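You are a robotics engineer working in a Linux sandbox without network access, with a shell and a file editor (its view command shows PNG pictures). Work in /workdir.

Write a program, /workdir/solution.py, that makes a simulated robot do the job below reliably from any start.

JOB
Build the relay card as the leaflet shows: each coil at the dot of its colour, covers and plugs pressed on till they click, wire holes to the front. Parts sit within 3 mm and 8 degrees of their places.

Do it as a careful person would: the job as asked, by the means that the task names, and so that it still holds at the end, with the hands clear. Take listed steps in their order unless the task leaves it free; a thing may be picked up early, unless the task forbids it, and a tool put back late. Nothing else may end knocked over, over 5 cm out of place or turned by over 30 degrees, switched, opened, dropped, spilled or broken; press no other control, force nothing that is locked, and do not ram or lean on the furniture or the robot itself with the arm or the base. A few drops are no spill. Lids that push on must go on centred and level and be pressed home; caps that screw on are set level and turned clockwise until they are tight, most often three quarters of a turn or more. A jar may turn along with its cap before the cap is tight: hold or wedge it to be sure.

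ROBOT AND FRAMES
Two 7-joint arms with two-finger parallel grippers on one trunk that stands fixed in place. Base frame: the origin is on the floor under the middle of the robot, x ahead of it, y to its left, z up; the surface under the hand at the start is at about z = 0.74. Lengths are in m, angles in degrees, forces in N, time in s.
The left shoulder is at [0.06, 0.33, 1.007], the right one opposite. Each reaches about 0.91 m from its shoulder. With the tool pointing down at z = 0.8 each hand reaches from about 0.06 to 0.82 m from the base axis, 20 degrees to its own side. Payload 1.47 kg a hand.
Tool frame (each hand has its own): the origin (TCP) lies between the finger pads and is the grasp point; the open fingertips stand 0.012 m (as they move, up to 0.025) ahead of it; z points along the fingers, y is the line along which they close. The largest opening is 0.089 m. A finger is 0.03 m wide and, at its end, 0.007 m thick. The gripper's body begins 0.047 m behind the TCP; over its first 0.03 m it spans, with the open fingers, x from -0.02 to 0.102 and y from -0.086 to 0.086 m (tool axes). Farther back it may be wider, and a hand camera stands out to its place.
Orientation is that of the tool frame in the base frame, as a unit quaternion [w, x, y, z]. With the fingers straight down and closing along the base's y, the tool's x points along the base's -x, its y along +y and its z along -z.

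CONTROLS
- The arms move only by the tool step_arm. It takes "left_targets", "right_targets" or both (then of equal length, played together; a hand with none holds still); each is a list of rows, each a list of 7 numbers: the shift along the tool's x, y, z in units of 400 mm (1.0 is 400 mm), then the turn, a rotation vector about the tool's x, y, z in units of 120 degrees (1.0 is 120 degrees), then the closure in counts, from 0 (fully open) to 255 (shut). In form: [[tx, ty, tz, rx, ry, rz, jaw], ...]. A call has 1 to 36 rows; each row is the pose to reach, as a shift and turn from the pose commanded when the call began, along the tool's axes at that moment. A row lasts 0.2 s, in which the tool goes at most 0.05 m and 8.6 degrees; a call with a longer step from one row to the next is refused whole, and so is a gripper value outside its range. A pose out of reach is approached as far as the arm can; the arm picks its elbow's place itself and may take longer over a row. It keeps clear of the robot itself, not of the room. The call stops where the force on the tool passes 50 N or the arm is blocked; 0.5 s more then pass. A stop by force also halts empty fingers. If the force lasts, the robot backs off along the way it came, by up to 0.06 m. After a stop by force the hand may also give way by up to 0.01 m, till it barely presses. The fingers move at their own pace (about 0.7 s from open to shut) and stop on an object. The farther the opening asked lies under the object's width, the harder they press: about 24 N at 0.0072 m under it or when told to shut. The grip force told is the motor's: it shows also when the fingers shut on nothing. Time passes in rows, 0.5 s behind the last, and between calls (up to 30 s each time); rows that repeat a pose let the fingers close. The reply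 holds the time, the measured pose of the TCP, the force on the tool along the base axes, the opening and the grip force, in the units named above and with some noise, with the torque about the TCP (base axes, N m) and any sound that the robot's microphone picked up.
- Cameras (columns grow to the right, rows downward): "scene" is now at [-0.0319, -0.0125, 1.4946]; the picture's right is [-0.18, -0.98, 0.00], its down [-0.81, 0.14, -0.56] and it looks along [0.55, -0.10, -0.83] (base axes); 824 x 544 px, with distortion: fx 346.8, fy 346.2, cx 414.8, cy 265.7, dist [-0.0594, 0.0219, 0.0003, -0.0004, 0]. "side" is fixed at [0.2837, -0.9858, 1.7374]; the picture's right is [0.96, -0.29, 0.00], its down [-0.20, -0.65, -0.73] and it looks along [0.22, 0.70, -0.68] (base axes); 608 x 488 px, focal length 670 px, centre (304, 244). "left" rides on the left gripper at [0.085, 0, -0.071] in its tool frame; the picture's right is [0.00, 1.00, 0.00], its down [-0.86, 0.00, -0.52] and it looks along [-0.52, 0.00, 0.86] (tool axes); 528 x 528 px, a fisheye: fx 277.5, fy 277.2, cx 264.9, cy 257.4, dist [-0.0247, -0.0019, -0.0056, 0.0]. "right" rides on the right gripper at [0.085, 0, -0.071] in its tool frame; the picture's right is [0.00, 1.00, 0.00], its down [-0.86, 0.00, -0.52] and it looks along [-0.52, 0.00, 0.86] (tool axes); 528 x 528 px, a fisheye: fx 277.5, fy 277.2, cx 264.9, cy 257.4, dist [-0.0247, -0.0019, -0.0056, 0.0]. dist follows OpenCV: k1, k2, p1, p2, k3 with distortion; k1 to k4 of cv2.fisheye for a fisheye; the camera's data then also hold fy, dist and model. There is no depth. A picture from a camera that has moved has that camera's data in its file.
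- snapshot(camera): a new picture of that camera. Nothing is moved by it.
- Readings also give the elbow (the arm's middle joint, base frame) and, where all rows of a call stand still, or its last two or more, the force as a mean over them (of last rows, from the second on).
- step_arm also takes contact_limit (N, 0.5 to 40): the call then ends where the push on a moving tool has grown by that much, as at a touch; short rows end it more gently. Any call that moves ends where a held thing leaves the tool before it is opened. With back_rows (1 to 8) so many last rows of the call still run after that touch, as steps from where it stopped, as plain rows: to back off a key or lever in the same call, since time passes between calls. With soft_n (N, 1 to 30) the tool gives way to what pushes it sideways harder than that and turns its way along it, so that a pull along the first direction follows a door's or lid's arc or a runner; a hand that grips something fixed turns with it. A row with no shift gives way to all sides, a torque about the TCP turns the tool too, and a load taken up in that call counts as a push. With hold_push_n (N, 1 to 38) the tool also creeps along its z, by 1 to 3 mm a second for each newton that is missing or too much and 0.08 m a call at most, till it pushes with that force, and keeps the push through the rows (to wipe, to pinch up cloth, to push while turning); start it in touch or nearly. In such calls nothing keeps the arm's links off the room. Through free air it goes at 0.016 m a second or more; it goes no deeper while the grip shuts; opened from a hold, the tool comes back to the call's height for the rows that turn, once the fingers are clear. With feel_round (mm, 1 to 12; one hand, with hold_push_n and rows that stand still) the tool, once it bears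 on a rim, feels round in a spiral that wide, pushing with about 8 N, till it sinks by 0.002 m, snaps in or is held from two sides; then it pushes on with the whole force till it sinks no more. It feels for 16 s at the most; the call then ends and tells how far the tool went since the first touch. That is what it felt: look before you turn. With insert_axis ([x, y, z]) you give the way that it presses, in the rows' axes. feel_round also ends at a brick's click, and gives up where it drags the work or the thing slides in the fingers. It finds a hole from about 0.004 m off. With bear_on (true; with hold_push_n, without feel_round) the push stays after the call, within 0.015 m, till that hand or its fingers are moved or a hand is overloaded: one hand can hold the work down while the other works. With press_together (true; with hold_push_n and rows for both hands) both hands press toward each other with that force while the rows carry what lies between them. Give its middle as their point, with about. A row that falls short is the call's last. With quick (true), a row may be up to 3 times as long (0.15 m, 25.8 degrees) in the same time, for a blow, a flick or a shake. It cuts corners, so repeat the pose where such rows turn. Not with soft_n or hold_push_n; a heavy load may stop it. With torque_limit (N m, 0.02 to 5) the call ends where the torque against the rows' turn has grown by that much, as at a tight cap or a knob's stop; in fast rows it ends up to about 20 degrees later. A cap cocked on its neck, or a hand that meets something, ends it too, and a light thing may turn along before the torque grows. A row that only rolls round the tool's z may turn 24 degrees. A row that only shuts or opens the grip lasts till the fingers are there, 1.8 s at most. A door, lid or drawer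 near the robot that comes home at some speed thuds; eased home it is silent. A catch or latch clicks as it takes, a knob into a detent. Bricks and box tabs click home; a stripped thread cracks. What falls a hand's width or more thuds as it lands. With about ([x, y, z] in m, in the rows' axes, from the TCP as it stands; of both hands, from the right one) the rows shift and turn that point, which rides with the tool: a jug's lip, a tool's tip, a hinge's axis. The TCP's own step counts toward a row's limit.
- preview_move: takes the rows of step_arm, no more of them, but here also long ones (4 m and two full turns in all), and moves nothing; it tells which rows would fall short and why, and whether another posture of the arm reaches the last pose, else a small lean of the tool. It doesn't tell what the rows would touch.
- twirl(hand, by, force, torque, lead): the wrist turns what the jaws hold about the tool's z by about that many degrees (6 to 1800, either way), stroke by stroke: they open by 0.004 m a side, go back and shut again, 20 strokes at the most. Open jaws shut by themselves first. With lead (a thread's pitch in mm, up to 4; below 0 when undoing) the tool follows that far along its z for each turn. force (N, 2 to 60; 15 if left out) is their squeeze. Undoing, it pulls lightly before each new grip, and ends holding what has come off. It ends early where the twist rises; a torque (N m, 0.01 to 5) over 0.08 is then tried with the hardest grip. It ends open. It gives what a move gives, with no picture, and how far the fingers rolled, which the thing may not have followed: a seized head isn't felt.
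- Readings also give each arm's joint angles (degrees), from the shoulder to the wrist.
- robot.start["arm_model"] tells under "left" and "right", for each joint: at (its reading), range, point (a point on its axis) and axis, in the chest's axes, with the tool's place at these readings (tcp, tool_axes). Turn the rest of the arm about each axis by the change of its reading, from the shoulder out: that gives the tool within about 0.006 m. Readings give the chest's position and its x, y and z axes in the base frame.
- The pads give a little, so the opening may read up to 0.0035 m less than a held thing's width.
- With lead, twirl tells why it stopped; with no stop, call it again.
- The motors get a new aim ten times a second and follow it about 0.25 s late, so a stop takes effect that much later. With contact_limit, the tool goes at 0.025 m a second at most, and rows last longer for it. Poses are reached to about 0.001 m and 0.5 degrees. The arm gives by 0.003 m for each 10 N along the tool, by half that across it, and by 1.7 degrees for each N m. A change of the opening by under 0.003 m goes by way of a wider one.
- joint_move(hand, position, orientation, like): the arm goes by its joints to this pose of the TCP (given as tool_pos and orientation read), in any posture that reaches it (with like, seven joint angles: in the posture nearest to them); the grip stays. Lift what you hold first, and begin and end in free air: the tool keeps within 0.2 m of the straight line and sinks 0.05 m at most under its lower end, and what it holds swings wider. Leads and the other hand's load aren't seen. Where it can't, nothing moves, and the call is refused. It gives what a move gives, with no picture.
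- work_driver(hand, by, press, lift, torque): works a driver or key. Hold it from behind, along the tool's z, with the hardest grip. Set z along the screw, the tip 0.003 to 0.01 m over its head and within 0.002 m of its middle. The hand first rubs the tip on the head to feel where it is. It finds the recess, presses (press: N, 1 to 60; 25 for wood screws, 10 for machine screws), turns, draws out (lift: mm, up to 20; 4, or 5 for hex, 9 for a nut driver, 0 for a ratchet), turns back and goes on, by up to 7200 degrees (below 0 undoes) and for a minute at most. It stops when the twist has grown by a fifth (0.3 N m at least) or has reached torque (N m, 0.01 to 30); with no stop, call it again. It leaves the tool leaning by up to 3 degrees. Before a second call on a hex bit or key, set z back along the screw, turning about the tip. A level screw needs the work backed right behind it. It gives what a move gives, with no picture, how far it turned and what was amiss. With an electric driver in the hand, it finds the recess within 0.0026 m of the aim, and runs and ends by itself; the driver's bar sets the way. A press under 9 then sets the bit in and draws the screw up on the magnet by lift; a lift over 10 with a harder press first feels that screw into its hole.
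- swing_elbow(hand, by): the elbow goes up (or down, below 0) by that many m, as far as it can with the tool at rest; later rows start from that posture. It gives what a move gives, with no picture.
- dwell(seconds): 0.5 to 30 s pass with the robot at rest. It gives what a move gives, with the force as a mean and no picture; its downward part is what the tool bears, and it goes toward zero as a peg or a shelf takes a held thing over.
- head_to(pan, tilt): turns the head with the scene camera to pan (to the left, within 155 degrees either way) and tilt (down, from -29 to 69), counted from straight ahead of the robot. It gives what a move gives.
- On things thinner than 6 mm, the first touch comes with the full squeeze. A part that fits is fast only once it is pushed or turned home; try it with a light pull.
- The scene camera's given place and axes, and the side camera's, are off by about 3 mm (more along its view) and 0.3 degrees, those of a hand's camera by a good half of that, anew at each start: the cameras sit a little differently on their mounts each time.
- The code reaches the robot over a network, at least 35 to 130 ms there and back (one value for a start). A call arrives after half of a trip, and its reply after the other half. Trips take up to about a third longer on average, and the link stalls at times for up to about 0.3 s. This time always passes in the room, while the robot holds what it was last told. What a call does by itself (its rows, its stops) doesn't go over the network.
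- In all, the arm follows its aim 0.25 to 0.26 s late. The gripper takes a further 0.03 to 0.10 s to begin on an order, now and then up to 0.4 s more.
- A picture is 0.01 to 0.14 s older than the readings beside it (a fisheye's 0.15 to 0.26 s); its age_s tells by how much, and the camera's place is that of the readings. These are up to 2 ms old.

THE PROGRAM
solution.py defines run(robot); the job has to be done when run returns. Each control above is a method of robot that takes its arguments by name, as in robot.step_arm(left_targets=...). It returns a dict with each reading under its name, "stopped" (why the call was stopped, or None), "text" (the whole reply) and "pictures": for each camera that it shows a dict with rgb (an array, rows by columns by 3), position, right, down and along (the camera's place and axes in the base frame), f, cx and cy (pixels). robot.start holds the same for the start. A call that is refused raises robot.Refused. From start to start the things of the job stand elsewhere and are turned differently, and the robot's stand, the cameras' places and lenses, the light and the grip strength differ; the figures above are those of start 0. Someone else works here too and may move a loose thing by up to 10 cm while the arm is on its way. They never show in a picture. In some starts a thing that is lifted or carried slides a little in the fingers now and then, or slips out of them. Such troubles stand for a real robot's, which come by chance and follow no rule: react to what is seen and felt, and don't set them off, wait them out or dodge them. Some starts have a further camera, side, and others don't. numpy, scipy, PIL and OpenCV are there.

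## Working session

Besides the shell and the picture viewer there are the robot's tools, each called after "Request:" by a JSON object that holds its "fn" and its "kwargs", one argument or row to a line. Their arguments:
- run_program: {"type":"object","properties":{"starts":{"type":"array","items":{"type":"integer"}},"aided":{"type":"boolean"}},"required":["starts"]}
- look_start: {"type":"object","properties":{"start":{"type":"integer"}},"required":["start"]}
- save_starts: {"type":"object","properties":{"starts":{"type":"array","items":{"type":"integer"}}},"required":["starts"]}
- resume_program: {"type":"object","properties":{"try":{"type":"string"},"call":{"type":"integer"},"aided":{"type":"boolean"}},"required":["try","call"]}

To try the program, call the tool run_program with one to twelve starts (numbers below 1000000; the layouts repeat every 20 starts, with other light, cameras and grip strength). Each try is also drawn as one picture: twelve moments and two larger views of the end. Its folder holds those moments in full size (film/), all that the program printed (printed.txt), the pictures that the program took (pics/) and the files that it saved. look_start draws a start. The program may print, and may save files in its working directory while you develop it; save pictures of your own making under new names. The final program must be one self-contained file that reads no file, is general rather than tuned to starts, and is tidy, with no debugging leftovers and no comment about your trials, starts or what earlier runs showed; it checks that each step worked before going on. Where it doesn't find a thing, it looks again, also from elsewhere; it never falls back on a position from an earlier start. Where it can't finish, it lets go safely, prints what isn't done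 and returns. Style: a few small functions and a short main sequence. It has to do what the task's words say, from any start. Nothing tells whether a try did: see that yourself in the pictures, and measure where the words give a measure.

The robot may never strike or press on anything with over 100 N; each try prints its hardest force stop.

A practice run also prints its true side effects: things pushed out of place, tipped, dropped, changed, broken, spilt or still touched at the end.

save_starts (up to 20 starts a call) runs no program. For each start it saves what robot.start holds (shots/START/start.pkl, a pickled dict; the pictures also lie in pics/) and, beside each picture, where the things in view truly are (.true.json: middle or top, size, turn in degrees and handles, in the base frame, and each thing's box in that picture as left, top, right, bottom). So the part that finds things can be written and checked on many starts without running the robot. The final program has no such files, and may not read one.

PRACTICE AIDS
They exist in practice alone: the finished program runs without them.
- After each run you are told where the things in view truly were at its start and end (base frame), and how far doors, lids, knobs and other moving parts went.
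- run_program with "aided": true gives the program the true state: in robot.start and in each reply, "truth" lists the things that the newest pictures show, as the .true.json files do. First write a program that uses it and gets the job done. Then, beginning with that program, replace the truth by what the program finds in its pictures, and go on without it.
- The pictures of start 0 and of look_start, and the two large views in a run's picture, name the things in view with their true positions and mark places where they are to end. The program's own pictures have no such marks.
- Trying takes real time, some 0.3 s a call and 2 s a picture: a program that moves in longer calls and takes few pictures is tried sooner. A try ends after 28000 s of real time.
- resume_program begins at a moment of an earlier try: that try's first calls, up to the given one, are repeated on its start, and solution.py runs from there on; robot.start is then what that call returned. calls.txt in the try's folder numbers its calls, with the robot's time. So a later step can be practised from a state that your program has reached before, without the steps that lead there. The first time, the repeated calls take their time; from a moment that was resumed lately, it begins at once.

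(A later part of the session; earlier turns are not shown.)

```bash
cd /workdir && pkill -f "python t_"; ./build.sh && wc -l solution.py && cat build.sh && cat src/a_geometry.py src/b_vision.py
```

```text
1333 solution.py
1333 solution.py
#!/bin/bash
cd /workdir; if [ "$1" = final ]; then cat src/[a-y]_*.py > solution.py; else cat src/*.py > solution.py; fi; python -m py_compile solution.py && wc -l solution.py
"""Builds the relay card: coils, armatures, covers, then plugs.

Each part is found by fitting its shape to hand camera pictures, gripped where the fingers
have room, set in by feel, and checked by its click or in a new picture.
Lengths are in mm, angles in degrees, poses are 4 x 4 matrices in the base frame.
"""
import functools
import itertools
import re
from collections import namedtuple

import cv2
import numpy as np
from numpy.linalg import inv, norm
from scipy.optimize import least_squares
from scipy.spatial.transform import Rotation


# ---------------------------------------------------------------- poses and shapes

def pose(shift=(0, 0, 0), turn=(0, 0, 0)):
    """Pose, or stack of poses, from a shift and a rotation vector."""
    shift, turn = np.broadcast_arrays(np.asarray(shift, float), np.asarray(turn, float))
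    T = np.tile(np.eye(4), shift.shape[:-1] + (1, 1))
    T[..., :3, :3] = Rotation.from_rotvec(np.radians(turn)).as_matrix()
    T[..., :3, 3] = shift
    return T


def turn_of(T):
    return Rotation.from_matrix(T[..., :3, :3]).as_rotvec(degrees=True)


def apply(T, points):
    return np.asarray(points) @ T[:3, :3].T + T[:3, 3]


def raised(T, height):
    return pose((0, 0, height)) @ T


def lean_of(T):
    """The angle between a pose's z and the upward vertical."""
    return np.degrees(np.arccos(np.clip(T[..., 2, 2], -1, 1)))


def unit(v):
    return v / (norm(v, axis=-1, keepdims=True) + 1e-9)


def lattice(*axes):
    return np.stack(np.meshgrid(*axes, indexing="ij"), -1).astype(float)


def rectangle(length, width, x=0, y=0):
    return np.array([(-1, -1), (1, -1), (1, 1), (-1, 1)]) * (length / 2, width / 2) + (x, y)


def circle(radius, x=0, y=0, corners=24):
    angle = np.arange(corners) * 2 * np.pi / corners
    return np.c_[x + radius * np.cos(angle), y + radius * np.sin(angle)]


def at_height(outline, z):
    return np.c_[outline, np.full(len(outline), z)]


def loop(corners):
    return list(zip(corners, np.roll(corners, -1, 0)))


class Prism:
    """An upright convex solid, with the name of its colour if that is telling; a shaded top doesn't show it."""

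    def __init__(self, outline, bottom, top, colour=None, shaded=False):
        self.colour, self.shaded = colour, shaded
        self.foot, self.head = at_height(outline, bottom), at_height(outline, top)
        self.low, self.high = self.foot.min(0), self.head.max(0)
        sides = unit(np.cross(np.roll(self.foot, -1, 0) - self.foot, (0, 0, 1)))
        self.normals = np.vstack([sides, (0, 0, 1), (0, 0, -1)])
        self.offsets = np.r_[(sides * self.foot).sum(1), top, -bottom]

    def lines(self):
        uprights = list(zip(self.foot, self.head)) if len(self.foot) == 4 else []
        return loop(self.foot) + loop(self.head) + uprights

    def patches(self, step):
        """Rows of point, normal and area that tile the surface."""
        def cuts(a, b):
            count = max(1, round(norm(b - a) / step))
            return np.linspace(a, b, 2 * count + 1)[1::2], norm(b - a) / count
        (xs, dx), (ys, dy), (zs, dz) = map(cuts, self.low, self.high)
        rows = [(*p[:2], z, *n, dz * cuts(a, b)[1]) for (a, b), n in zip(loop(self.foot), self.normals)
                for p in cuts(a, b)[0] for z in zs]
        for x, y in itertools.product(xs, ys):
            if (self.normals[:-2] @ (x, y, 0) < self.offsets[:-2]).all():
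                rows += [(x, y, self.high[2], 0, 0, 1, dx * dy), (x, y, self.low[2], 0, 0, -1, dx * dy)]
        return np.array([row for row in rows if not (self.shaded and row[5] > 0)])

    def hides(self, points, eye):
        slope = (eye - points) @ self.normals.T
        crossing = (self.offsets - 0.1 - points @ self.normals.T) / np.where(slope == 0, 1e-9, slope)
        return np.where(slope < 0, crossing, 0).max(1) < np.where(slope >= 0, crossing, 1).min(1)


def boxes(T, prisms):
    """The boxes round some prisms at a pose: for each, the map into its frame and its half size."""
    return np.float32([np.c_[inv(T @ pose((p.low + p.high) / 2))[:3], (p.high - p.low) / 2] for p in prisms])


def gaps(solids, points):
    """How far the nearest of the points is from each box; under 0 if it is inside."""
    local = solids[..., :3] @ np.float32(points).reshape(-1, 3).T + solids[..., 3:4]
    return (abs(local) - solids[..., 4:]).max(1).min(1)


SIGHTS = unit(np.array([v for v in lattice(*[range(-4, 5)] * 3).reshape(-1, 3) if abs(v).max() == 4]))
COLOURS = ("orange", "purple", "white", "green", "clear")


class Shape:
    """Sample points on the edges and coloured faces of some prisms and of marks on them."""

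    def __init__(self, prisms, marks=(), step=2.0, contrast=1.0):
        self.prisms, self.contrast = prisms, contrast
        lines = [(*line, 0) for p in prisms for line in p.lines()]
        lines += [(*line, 1) for mark in marks for line in loop(mark)]
        rows = []
        for a, b, is_mark in lines:
            count = max(1, round(norm(b - a) / step))
            rows += [(*p, *(b - a) / count, is_mark) for p in np.linspace(a, b, 2 * count + 1)[1::2]]
        rows = np.array(rows, np.float32)
        self.edges, self.runs, self.is_mark = rows[:, :3], rows[:, 3:6], rows[:, 6] > 0
        rows = np.array([(*row, COLOURS.index(p.colour)) for p in prisms if p.colour
                         for row in p.patches(1.5 * step)], np.float32).reshape(-1, 8)
        self.areas, self.colours = rows[:, 3:6] * rows[:, 6:7], rows[:, 7].astype(int)
        self.points = np.vstack([self.edges, rows[:, :3]])
        self.middle = (prisms[0].low + prisms[0].high) / 2
        self.seen_from = np.array([self.visible(self.points, self.middle + 160 * s) for s in SIGHTS])
        lengths, areas = self.weights(SIGHTS)
        self.length, self.area = lengths.sum(1).mean(), areas.sum(1).mean() + 1e-9

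    def visible(self, points, eye):
        return ~np.any([p.hides(points, eye) for p in self.prisms], 0)

    def weights(self, sights):
        """Edge length and face area that each sample shows from these directions."""
        seen, count = self.seen_from[(sights @ SIGHTS.T).argmax(1)], len(self.edges)
        lengths = np.sqrt(abs((self.runs ** 2).sum(1) - (sights @ self.runs.T) ** 2))
        return seen[:, :count] * lengths, seen[:, count:] * np.maximum(sights @ self.areas.T, 0)


# ---------------------------------------------------------------- the kit
# The card's frame has its origin in the middle of the board's top and x toward the back.
# A part's frame has its origin under it, and the card's axes once the part is in its seat.

class Kind(Shape):
    """A sort of part: its shape, the box that is gripped and its seat at a relay."""

    def __init__(self, name, prisms, marks, grip, depth, seat, entry, two_way=False, clicks=False,
                 set_down=((0, 0, 0),), **look):
        super().__init__(prisms, marks, **look)
        self.name, self.seat, self.two_way, self.clicks = name, seat, two_way, clicks
        self.grip = np.array(grip, float)  # size of the gripped box, which lies round the middle
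        self.depth = depth                 # how far the fingertips should pass the middle
        self.entry = entry                 # height over its seat at which it can first touch
        self.set_down = set_down           # leans from which it comes to stand when it is let go


def coil(colour):
    flange = np.clip(circle(14.1), (-12, -13), (12, 13))
    prisms = [Prism(circle(9.7), 1.4, 17.6, "orange"), Prism(flange, 17.6, 19, colour),
              Prism(flange, 0, 1.4, colour, shaded=colour == "white")]
    marks = [at_height(rectangle(7.6, 7.6), z) for z in (0, 19)] + [at_height(rectangle(9.3, 25.6), 19)]
    return Kind(colour + " coil", prisms, marks,
                grip=(24, 26, 19), depth=1, seat=(14, 0, 8), entry=20, two_way=True, contrast=0.88)


COILS = {colour: coil(colour) for colour in ("white", "purple")}
ARMATURE = Kind("armature",
                [Prism(rectangle(12.2, 13.8), 2.7, 12.8, "orange"), Prism(rectangle(31, 21.6, 5.8), 0, 2.7)],
                [at_height(rectangle(3.8, 9.3, 15.5), z) for z in (0, 2.7)],
                grip=(12, 14, 10), depth=3.5, seat=(14.3, 0, 28.5), entry=8,
                set_down=[(0, 0, 0), *at_height(circle(25, corners=4), 0)], contrast=1.2)
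COVER = Kind("cover", [Prism(rectangle(45.2, 34.5), 0, 41.6, "clear")], [],
             grip=(46, 35, 42), depth=0, seat=(19, 0, 4), entry=27, two_way=True, clicks=True, step=4.0, contrast=0.65)
PLUG = Kind("plug",
            [Prism(rectangle(14.8, 17.7), 8.2, 24, "green"), Prism(rectangle(7, 14, 1.5), 0, 8.2, "green")],
            [np.roll(at_height(rectangle(3.7, 5, y, 13.8), -7.4), 1, 1) for y in (-5.3, 0, 5.3)]
            + [at_height(circle(1.7, 1, y, 6), 24) for y in (-5.3, 0, 5.3)],
            grip=(15, 18, 16), depth=5, seat=(-39.5, 0, 1), entry=8, clicks=True,
            set_down=[(0, -1.5, 0)], step=1.7, contrast=0.68)
KINDS = (*COILS.values(), ARMATURE, COVER, PLUG)
TURNED_OVER = pose(2 * COVER.middle, (180, 0, 0))

# A cue is a patch that gives a part away; the first of its colours has to show.
Cue = namedtuple("Cue", "kind colours size most", defaults=[16])
CUES = [Cue(kind, colours, kind.grip) for kind, colours in zip(
    KINDS, [("orange", "white"), ("purple", "orange"), ("orange",), ("clear",), ("green",)])]
ARMATURE_UNDERSIDE = Cue(ARMATURE, ("clear", "white"), (18, 24), most=50)

RELAYS, DOT_X, MAT_Z, TABLE_Z = (90, 30, -30, -90), -15.5, -3, -12
CARD_HEIGHT = 740 - TABLE_Z
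CARD = Shape([Prism(rectangle(110, 260), MAT_Z, 0)]
             + [Prism(rectangle(length, width, x, y), bottom, top) for y in RELAYS
                for length, width, x, bottom, top in [(49, 37.6, 19, 0, 4), (41, 30, 19, 4, 8),
                                                      (7, 7, 14, 8, 28), (2, 20, 29.7, 8, 28),
                                                      (2, 8, 29.7, 28, 36), (13.2, 20, -38, 0, 8)]]
             + [Prism(rectangle(8, 196, x), MAT_Z, 6) for x in (-59, 59)]
             + [Prism(rectangle(60, 8, 0, y), MAT_Z, 6) for y in (-134, 134)],
             [at_height(circle(8.2, DOT_X, y), 0) for y in RELAYS]
             + [at_height(circle(3.15, x, y, 16), 0) for x in (-49, 49) for y in (-124, 124)], step=10.0)
GROUND = [Prism(rectangle(110, 260), -99, 0), Prism(rectangle(280, 600, -40), -99, MAT_Z),
          Prism(rectangle(3000, 3000), -200, TABLE_Z)]
TRAY = (GROUND
        + [Prism(rectangle(28, 14, -110, y), MAT_Z, 5) for y in (85, 140, 195, 250)]
        + [Prism(rectangle(14, 21, -128.5, y), MAT_Z, 4.5) for y in (-60, -110, -160, -210)]
        + [Prism(rectangle(6.5, 6.5, x, y), MAT_Z, 5) for x in (0, 55) for y in (200, 255)])


class Part:
    """A kind at a pose, with how well the pictures agree."""

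    def __init__(self, kind, T, score=1.0):
        self.kind, self.pose, self.score, self.middle = kind, T, score, apply(T, kind.middle)

    def distance(self, other):
        return norm(self.middle - other.middle)

    def cuts_into(self, other):
        return gaps(boxes(other.pose, other.kind.prisms), apply(self.pose, self.kind.points)).min() < -4.5


# ---------------------------------------------------------------- pictures

DISTANCE_UNIT = 0.19  # pixels per count in the maps of distances


def tip_reach(opening):
    """How far the fingertips stand ahead of the TCP."""
    return np.sqrt(55 ** 2 - (opening / 2 - 9) ** 2) - 30.2


def hand_boxes(opening):
    """Opposite corners, in the tool frame, of the pads, their backs, the knuckles, body and camera."""
    y, z = opening / 2, tip_reach(opening)
    finger = [((-15, y, z - 38), (15, y + 7, z)), ((-9, y, z - 40), (9, y + 13, z - 6.5)),
              ((-14, y, z - 56), (14, y + 26, z - 39)), ((-9, y, z - 80), (9, min(y + 49, 86), z - 52))]
    fingers = [np.array(box) * (1, side, 1) for box in finger for side in (1, -1)]
    return fingers + [np.array(box) for box in [((-32, -53, -70), (32, 53, -45)),
                                                ((-60, -53, -200), (45, 53, -70)),
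                                                ((45, -19, -110), (105, 19, -59))]]


def ramp(value, low, high):
    return np.clip((value - low) / (high - low), 0, 1)


class View:
    """A picture with its camera model and its maps of colours and edges.

    The correction is a shift and turn of the camera and changes of its f, cx and cy.
    """

    def __init__(self, picture, card=None, correction=np.zeros(9), tool=None, opening=None):
        self.picture = picture
        self.mount = pose(np.multiply(picture["position"], 1000),
                          turn_of(np.array([picture[k] for k in ("right", "down", "along")]).T))
        self.correct(correction)
        rgb = picture["rgb"].astype(np.float32)
        self.valid = np.ones(rgb.shape[:2], np.float32)
        if tool is not None:
            self.mask_hand(tool, opening)
        rgb = cv2.GaussianBlur(rgb / self.grey(rgb, card), (0, 0), 0.55)
        self.map_colours(rgb)
        self.map_edges(rgb)

    def correct(self, correction):
        self.pose, self.lens = self.mount @ pose(correction[:3], correction[3:6]), correction[6:]
        return self

    def pixels(self, local):
        """Pixels of points given in the camera's frame."""
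        p, k = self.picture, [float(v) for v in self.picture["dist"]]
        df, du, dv = map(float, self.lens)
        x, y, z = np.moveaxis(local, -1, 0)
        radius = np.hypot(x, y) + 1e-6
        angle = np.arctan2(radius, z)
        if p["model"] != "fisheye":
            angle, k = np.tan(np.minimum(angle, 1.1)), (k[0], k[1], k[4], 0)
        square = angle * angle
        scale = angle * (1 + square * (k[0] + square * (k[1] + square * (k[2] + square * k[3])))) / radius
        return np.stack([p["cx"] + du + (p["f"] + df) * scale * x, p["cy"] + dv + (p["fy"] + df) * scale * y], -1)

    def project(self, points):
        return self.pixels(apply(inv(self.pose), points))

    def sample(self, image, points):
        """Values of an image at a grid of points of the base frame."""
        return cv2.remap(image, self.project(points).astype(np.float32), None, cv2.INTER_LINEAR)

    def mask_hand(self, tool, opening):
        lit = cv2.medianBlur(self.picture["rgb"].max(2), 9) > 6
        self.valid *= cv2.fillConvexPoly(np.zeros_like(self.valid), cv2.convexHull(cv2.findNonZero(lit * np.uint8(1))), 1)
        for low, high in hand_boxes(opening)[:-2]:
            corners = lattice(*np.linspace(low, high, 3).T).reshape(-1, 3)
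            outline = cv2.convexHull(self.project(apply(tool, corners)).round().astype(np.int32))
            cv2.fillConvexPoly(self.valid, outline, 0)
        self.valid = cv2.erode(self.valid, np.ones((5, 5)), borderValue=0)

    def grey(self, rgb, card):
< truncated lines 317-349 >
...order, scale=100) for order in ((1, 0), (0, 1)))
        self.slopes = np.int16(du), np.int16(dv)
        angle = np.arctan2(2 * (du * dv).sum(2), (du * du - dv * dv).sum(2)) / 2
        strength = np.sqrt((du * du + dv * dv).sum(2))
        edges = cv2.Canny(np.int16(strength * np.cos(angle)), np.int16(strength * np.sin(angle)), 47, 79,
                          L2gradient=True) > 0
        self.distances = np.array([cv2.convertScaleAbs(cv2.distanceTransform(
            np.uint8(~(edges & (abs(np.sin(angle - i * np.pi / 8)) > 0.92))), cv2.DIST_L2, 3) / DISTANCE_UNIT)
            for i in range(8)])

    def match_edges(self, shape, T, reach):
        """Indices of the shape's edge samples, the pixels of the edges found near them, their normals."""
        index = np.flatnonzero(shape.visible(shape.edges, apply(inv(T), self.pose[:3, 3])))
        at = self.project(apply(T, shape.edges[index]))
        normals = unit(self.project(apply(T, (shape.edges + 0.1 * shape.runs)[index])) - at)[:, ::-1] * (1, -1)
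        steps = np.arange(-reach - 0.5, reach + 0.6, 0.5)
        line = np.float32(at[:, None] + steps[:, None] * normals[:, None])
        strength = norm(sum(cv2.remap(slope, line, None, cv2.INTER_CUBIC) * normals[:, None, i:i + 1]
                            for i, slope in enumerate(self.slopes)), axis=2)
        before, here, after = strength[:, :-2], strength[:, 1:-1], strength[:, 2:]
        peaks = (here > before) & (here >= after) & (here > 41)
        best = (peaks * np.sqrt(here) * np.exp(-(steps[1:-1] / reach) ** 2)).argmax(1)
        before, here, after, found = (a[np.arange(len(best)), best] for a in (before, here, after, peaks))
        offset = steps[best + 1] + 0.25 * (after - before) / np.maximum(2 * here - before - after, 1e-9)
        found &= cv2.remap(self.valid, line, None, cv2.INTER_NEAREST).min(1) > 0
        return index[found], (at + offset[:, None] * normals)[found], normals[found]

    def misses(self, shape, T, match):
        index, pixels, normals = match
        return ((self.project(apply(T, shape.edges[index])) - pixels) * normals).sum(1)

    def evidence(self, shape, poses, slack):
        """For each pose: the edge length in view, that found within slack mm, and the vote on its colours."""
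        local = np.float32(inv(self.pose) @ np.reshape(poses, (-1, 4, 4)))
        turn, shift = local[:, :3, :3].transpose(0, 2, 1), local[:, None, :3, 3]
        middle = np.float32(shape.middle) @ turn + shift[:, 0]
        lengths, areas = shape.weights(-unit(np.einsum("kij,kj->ki", turn, middle)))
        u, v = np.moveaxis(np.clip(self.pixels(shape.points @ turn + shift) + 0.5, 0,
                                   np.subtract(self.valid.shape[::-1], 1)).astype(np.int32), -1, 0)
        stretch = self.pixels(middle[0] + np.eye(3, dtype=np.float32)) - self.pixels(middle[0])
        runs, count = shape.runs @ (turn @ stretch), len(shape.edges)
        way = np.rint(np.arctan2(runs[..., 1], runs[..., 0]) * (8 / np.pi)).astype(np.int32) % 8
        on_edges, on_faces = (v[:, :count], u[:, :count]), (v[:, count:], u[:, count:])
        off = self.distances[way, *on_edges] * np.float32(DISTANCE_UNIT / max(slack * norm(stretch) / 1.4, 1.3))
        lengths = lengths * self.valid[on_edges]
        votes = areas * self.valid[on_faces] * (self.colours[shape.colours, *on_faces] - 0.5)
        return lengths.sum(1), (lengths * np.exp(-off ** 2 / 2)).sum(1), votes.sum(1)


# ---------------------------------------------------------------- fitting shapes to pictures

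FOUND, SURE = 0.58, 0.8  # agreements at which a part is likely, and certain


def agreement(shape, poses, views, slack=0.6):
    """How well edges and colours fit: about 1 for a part in plain sight, under 0 for none."""
    shown, found, votes = np.mean([view.evidence(shape, poses, slack) for view in views], 0)
    return ((found - 0.4 * shown) / shape.length + votes / shape.area) / shape.contrast


def shows(views, kind, T, margin):
    """Whether the views show a part at this pose, and by some margin better than anywhere just beside it."""
    shifts = np.vstack([(0, 0, 0)] + [at_height(circle(radius, corners=12), 0) for radius in (4.5, 7, 11)])
    scores = agreement(kind, pose(shifts) @ T, views, 1)
    return scores[0] > max(scores[1:].max() + margin, 0.05)


def nudged(shape, poses, steps, axes):
    """The poses shifted, and turned about the shape's middle, by steps along the given axes."""
    steps = np.asarray(steps)
    change = pose(steps[..., :3] @ axes.T, steps[..., 3:] @ axes.T)
    middle = poses[..., :3, :3] @ shape.middle + poses[..., :3, 3]
    change[..., :3, 3] += middle - np.einsum("...ij,...j->...i", change[..., :3, :3], middle)
    return change @ poses


def climb(shape, seeds, views, spread, axes=np.eye(3)):
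    """Improves the most promising seeds by ever smaller random steps; returns the best few."""
    random, slack = np.random.default_rng(0), max(spread[:3])
    scores = agreement(shape, seeds, views, slack)
    for keep, scale in [(20, 1), (14, 0.8), (10, 0.6), (7, 0.45), (5, 0.3), (3, 0.2)]:
        seeds = seeds[np.argsort(-scores)[:keep]]
        brood = min(150, 280 // len(seeds))
        steps = random.normal(size=(len(seeds), brood, 6)) * (random.random((len(seeds), brood, 6)) < 0.6)
        steps[:, 0] = 0
        tries = nudged(shape, np.repeat(seeds, brood, 0), steps.reshape(-1, 6) * spread * scale, axes)
        scores = agreement(shape, tries, views, slack * scale * 0.8).reshape(-1, brood)
        seeds, scores = tries[np.arange(len(seeds)) * brood + scores.argmax(1)], scores.max(1)
    return seeds[np.argsort(-scores)]


def refine(shape, start, views, freedom=(5, 5, 5, 20, 20, 20), axes=np.eye(3)):
    """Pulls the shape's edges onto those of the pictures, each way as far as its freedom allows."""
    step = np.zeros(6)
    for reach in (3, 2.5, 2, 1.5, 1.5):
        poses = nudged(shape, start, step + 0.01 * np.eye(7, 6, -1), axes)
        matches = [view.match_edges(shape, poses[0], reach) for view in views]
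        misses = np.array([np.concatenate([v.misses(shape, T, m) for v, m in zip(views, matches)]) for T in poses])
        slopes, prior, change = (misses[1:] - misses[0]) / 0.01, 1 / np.square(freedom), np.zeros(6)
        for _ in range(3):
            weighted = slopes / (1 + ((misses[0] + change @ slopes) * 3 / reach) ** 2)
            change = -np.linalg.solve(weighted @ slopes.T + np.diag(prior), weighted @ misses[0] + prior * step)
        step += change
    return nudged(shape, start, step, axes)


def aligned(shape, T, direction):
    """The pose turned so that its nearest axis lies along the direction, and the angle that took."""
    along = direction @ T[:3, :3]
    axis = abs(along).argmax()
    angle = np.degrees(np.arccos(min(abs(along[axis]), 1)))
    turn = unit(np.cross(T[:3, axis] * np.sign(along[axis]), direction)) * angle
    return nudged(shape, T, (0, 0, 0, *turn), np.eye(3)), angle


def settle(kind, T, views):
    """The part refined from a rough pose; one that is nearly level is taken to be level."""
    T = refine(kind, T, views)
    level, lean = aligned(kind, T, np.array([0, 0, 1]))
    if lean < 6:
        T = refine(kind, level, views, (5, 5, 5, 0.001, 0.001, 20))
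    return Part(kind, T, agreement(kind, T, views)[0] + 0.03 * (lean < 6) + 0.03 * (T[2, 2] > 0.7))


def allowance(part, views):
    """A factor that makes up for the colour that a toppled part hides from the views."""
    kind, sights = part.kind, unit(apply(inv(part.pose), [view.pose[:3, 3] for view in views]))
    usual, shown = (kind.weights(s)[1].sum(1).mean() + kind.area for s in (SIGHTS[SIGHTS[:, 2] > 0.7], sights))
    return max(usual / shown, 1)


FACES_DOWN = pose(turn=[(0, 0, 0), (90, 0, 0), (-90, 0, 0), (0, 90, 0), (0, -90, 0), (180, 0, 0)])
TOPPLED = np.vstack([pose(turn=at_height(circle(lean, corners=4), 0)) for lean in (60, 90, 115, 150)] + [FACES_DOWN[5:]])
YAWS = pose(turn=[(0, 0, yaw) for yaw in range(0, 360, 15)])
LEANS = pose(turn=np.vstack([(0, 0, 0), at_height(circle(24, corners=6), 0)]))


def fit_part(guess, views, card, thorough):
    """The best fit of a part near a guess: standing level or, if thorough, also leaning or turned over."""
    kind = guess.kind

    def search(place, attitudes, lean, anchor=kind.middle):
        seeds = (place @ attitudes @ pose(-anchor)).reshape(-1, 4, 4)
        return climb(kind, seeds, views, [kind.grip.max() / 12 + 1] * 3 + [lean, lean, 8])[:2]

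    def best_of(poses, count):
        fits = [settle(kind, T, views) for T in poses[np.argsort(-agreement(kind, poses, views))[:count]]]
        for fit in fits:
            fit.score += 0.06 * min(gaps(boxes(card, GROUND), apply(fit.pose, kind.edges)).min() + 2, 0)
        return max(fits, key=lambda fit: fit.score)

    place = pose(guess.middle + [(0, 0, 3), (0, 0, -5)]).reshape(2, 1, 1, 4, 4)
    fit = best_of(search(place, YAWS, 0), 2)
    if thorough and (fit.score > -0.1 or kind is ARMATURE or guess.score):
        toppled = [search(place, YAWS[:, None] @ TOPPLED, 10, anchor) for anchor in (kind.middle, kind.edges.mean(0))]
        fit = best_of(np.vstack([[fit.pose, guess.pose], search(place, LEANS[:, None] @ YAWS, 8), *toppled,
                                 search(guess.pose, pose(kind.middle), 4)]), 3)
    if thorough and fit.score * allowance(fit, views) > 0.4:
        middle = fit.pose @ pose(kind.middle)
        fit = best_of(np.vstack([[fit.pose]] + [search(middle, face @ YAWS[::6], 4) for face in FACES_DOWN]), 5)
    return Part(kind, fit.pose, fit.score * allowance(fit, views))


def guesses_by(cue, views, card, area):
    """Yields guesses at parts wherever the views agree on a cue, in an area of the card's frame."""
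    plane = apply(card, lattice(np.arange(*area[0], 2), np.arange(*area[1], 2), [cue.kind.middle[2]])[:, :, 0])
    lifts = lattice([0], [0], np.arange(TABLE_Z, 30, 4.5))[0, 0]
    window, names = [int(min(cue.size) / 4) * 2 + 1] * 2, cue.colours
    images = [ramp(np.dstack([view.valid, view.colour(names[0]), np.max([*map(view.colour, names)], 0)]), 0.68, 1)
              for view in views]

    def votes_at(grid):
        valid, main, every = np.moveaxis([cv2.blur(view.sample(image, grid), window)
                                          for view, image in zip(views, images)], -1, 0)
        seen = valid > 0.9
        main, every = seen * main, (seen * every).sum(0) / np.maximum(seen.sum(0), 2)
        twice_seen = np.sort(main, 0)[-2]
        return cv2.blur(every * np.minimum(15 * twice_seen, 1) + main.mean(0) / 4, window)

    votes = np.array([votes_at(plane + lift) for lift in lifts])
    for _ in range(cue.most):
        level, row, column = np.unravel_index(votes.argmax(), votes.shape)
        if votes[level, row, column] < 0.32:
            return
        yield Part(cue.kind, pose(plane[row, column] + lifts[level] - cue.kind.middle), score=0)
        votes[:, norm(plane - plane[row, column], axis=-1) < 0.75 * max(cue.size) + 3] = 0


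def best_views(views, spot):
    """The three nearest views that show a spot, and any that are about as near as the nearest."""
    around = lattice((-8, 0, 8), (-8, 0, 8), [0])[:, :, 0] + spot
    costs = [norm(view.pose[:3, 3] - spot) - 500 * view.sample(view.valid, around).mean() for view in views]
    return [view for view, cost in zip(views, costs) if cost <= max(*sorted(costs)[:3], min(costs) + 25)]


def find_parts(views, card, guesses, known, wanted):
    """The parts that there are near some guesses, other than those known.

    Those that plainly stand need no thorough fit, unless they are of the wanted kind.
    """
    parts = list(known)

    def apart(new):
        return all(norm((new.middle - p.middle) * (1, 1, 0.8)) > 0.45 * (new.kind.grip.min() + p.kind.grip.min())
                   for p in parts)

    for thorough, least in ((False, 0.92), (True, FOUND)):
        fits = [fit_part(guess, best_views(views, guess.middle), card, thorough or guess.kind is wanted)
                for guess in filter(apart, guesses)]
        for fit in sorted(fits, key=lambda part: -part.score):
            if fit.score > least and apart(fit) and not any(map(fit.cuts_into, parts)):
                parts.append(fit)
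    return parts[len(known):]


def find_card(view, height):
    """The card's rough pose in a picture of the whole table, or None."""
    grid = lattice(range(150, 900, 2), range(-600, 600, 2), [height])[:, :, 0]
    green = np.uint8(view.sample(view.colour("green"), grid) > 0.5)
    outlines = cv2.findContours(cv2.morphologyEx(green, cv2.MORPH_CLOSE, np.ones((7, 7))),
                                cv2.RETR_EXTERNAL, cv2.CHAIN_APPROX_SIMPLE)[0]
    for outline in outlines:
        (v, u), sides, angle = cv2.minAreaRect(outline)
        if 110 < max(sides) < 145 and 38 < min(sides) < 70:
            yaw = -angle + (0 if sides[0] > sides[1] else 90)
            seeds = pose(grid[round(u), round(v)], [(0, 0, yaw), (0, 0, yaw + 180)])
            return climb(CARD, seeds, [view], (4, 4, 0, 0, 0, 1))[0]
    return None


def find_leaflet(view, card):
    """Slabs that lean back from wherever something big and white rises behind the mat."""
    grid = lattice(range(106, 400, 2), range(-500, 500, 2), [TABLE_Z])[:, :, 0]
    white = np.uint8(view.sample(view.colour("white"), apply(card, grid)) > 0.5)
    white = cv2.morphologyEx(cv2.morphologyEx(white, cv2.MORPH_CLOSE, np.ones((5, 5))), cv2.MORPH_OPEN, np.ones((9, 23)))
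    slabs = []
    for column in range(0, white.shape[1], 20):
        rows = np.flatnonzero(white[:, column:column + 20].any(1))
        if len(rows):
            foot = card @ pose(grid[rows[0], column + 10], (0, 18, 0))
            slabs.append(boxes(foot, [Prism(rectangle(100, 44, 35), 0, 300)]))
    return slabs


def calibrate(views_by_camera, card):
    """The card's pose and a correction for each camera, from the card's dots and pads; or None."""
    def marks_in(view):
        T = refine(CARD, climb(CARD, card[None], [view], (4, 4, 1.5, 0, 0, 1))[0], [view], (5, 5, 5, 1, 1, 3))
        match = view.match_edges(CARD, T, 2)
        return [column[CARD.is_mark[match[0]]] for column in match]

    def unpack(x):
        return card @ pose(x[:3], (0, 0, x[3])), x[4:].reshape(-1, 9)

    def misses(x):
        T, corrections = unpack(x)
        prior = corrections / (2, 2, 3, 0.25, 0.25, 0.25, 1, 1, 1)
        return np.concatenate([view.correct(corrections[camera]).misses(CARD, T, match)
                               for camera, view, match in matches] + [np.repeat(0.1 * prior, 25)])

    matches = [(camera, view, marks_in(view)) for camera, views in enumerate(views_by_camera) for view in views]
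    rough = least_squares(misses, np.zeros(4 + 9 * len(views_by_camera)), loss="soft_l1")
    fit = least_squares(misses, rough.x, loss="cauchy", f_scale=0.3)
    good = len(fit.fun) > 500 * len(views_by_camera) and np.percentile(abs(fit.fun), 75) < 1
    return unpack(fit.x) if good else None
```

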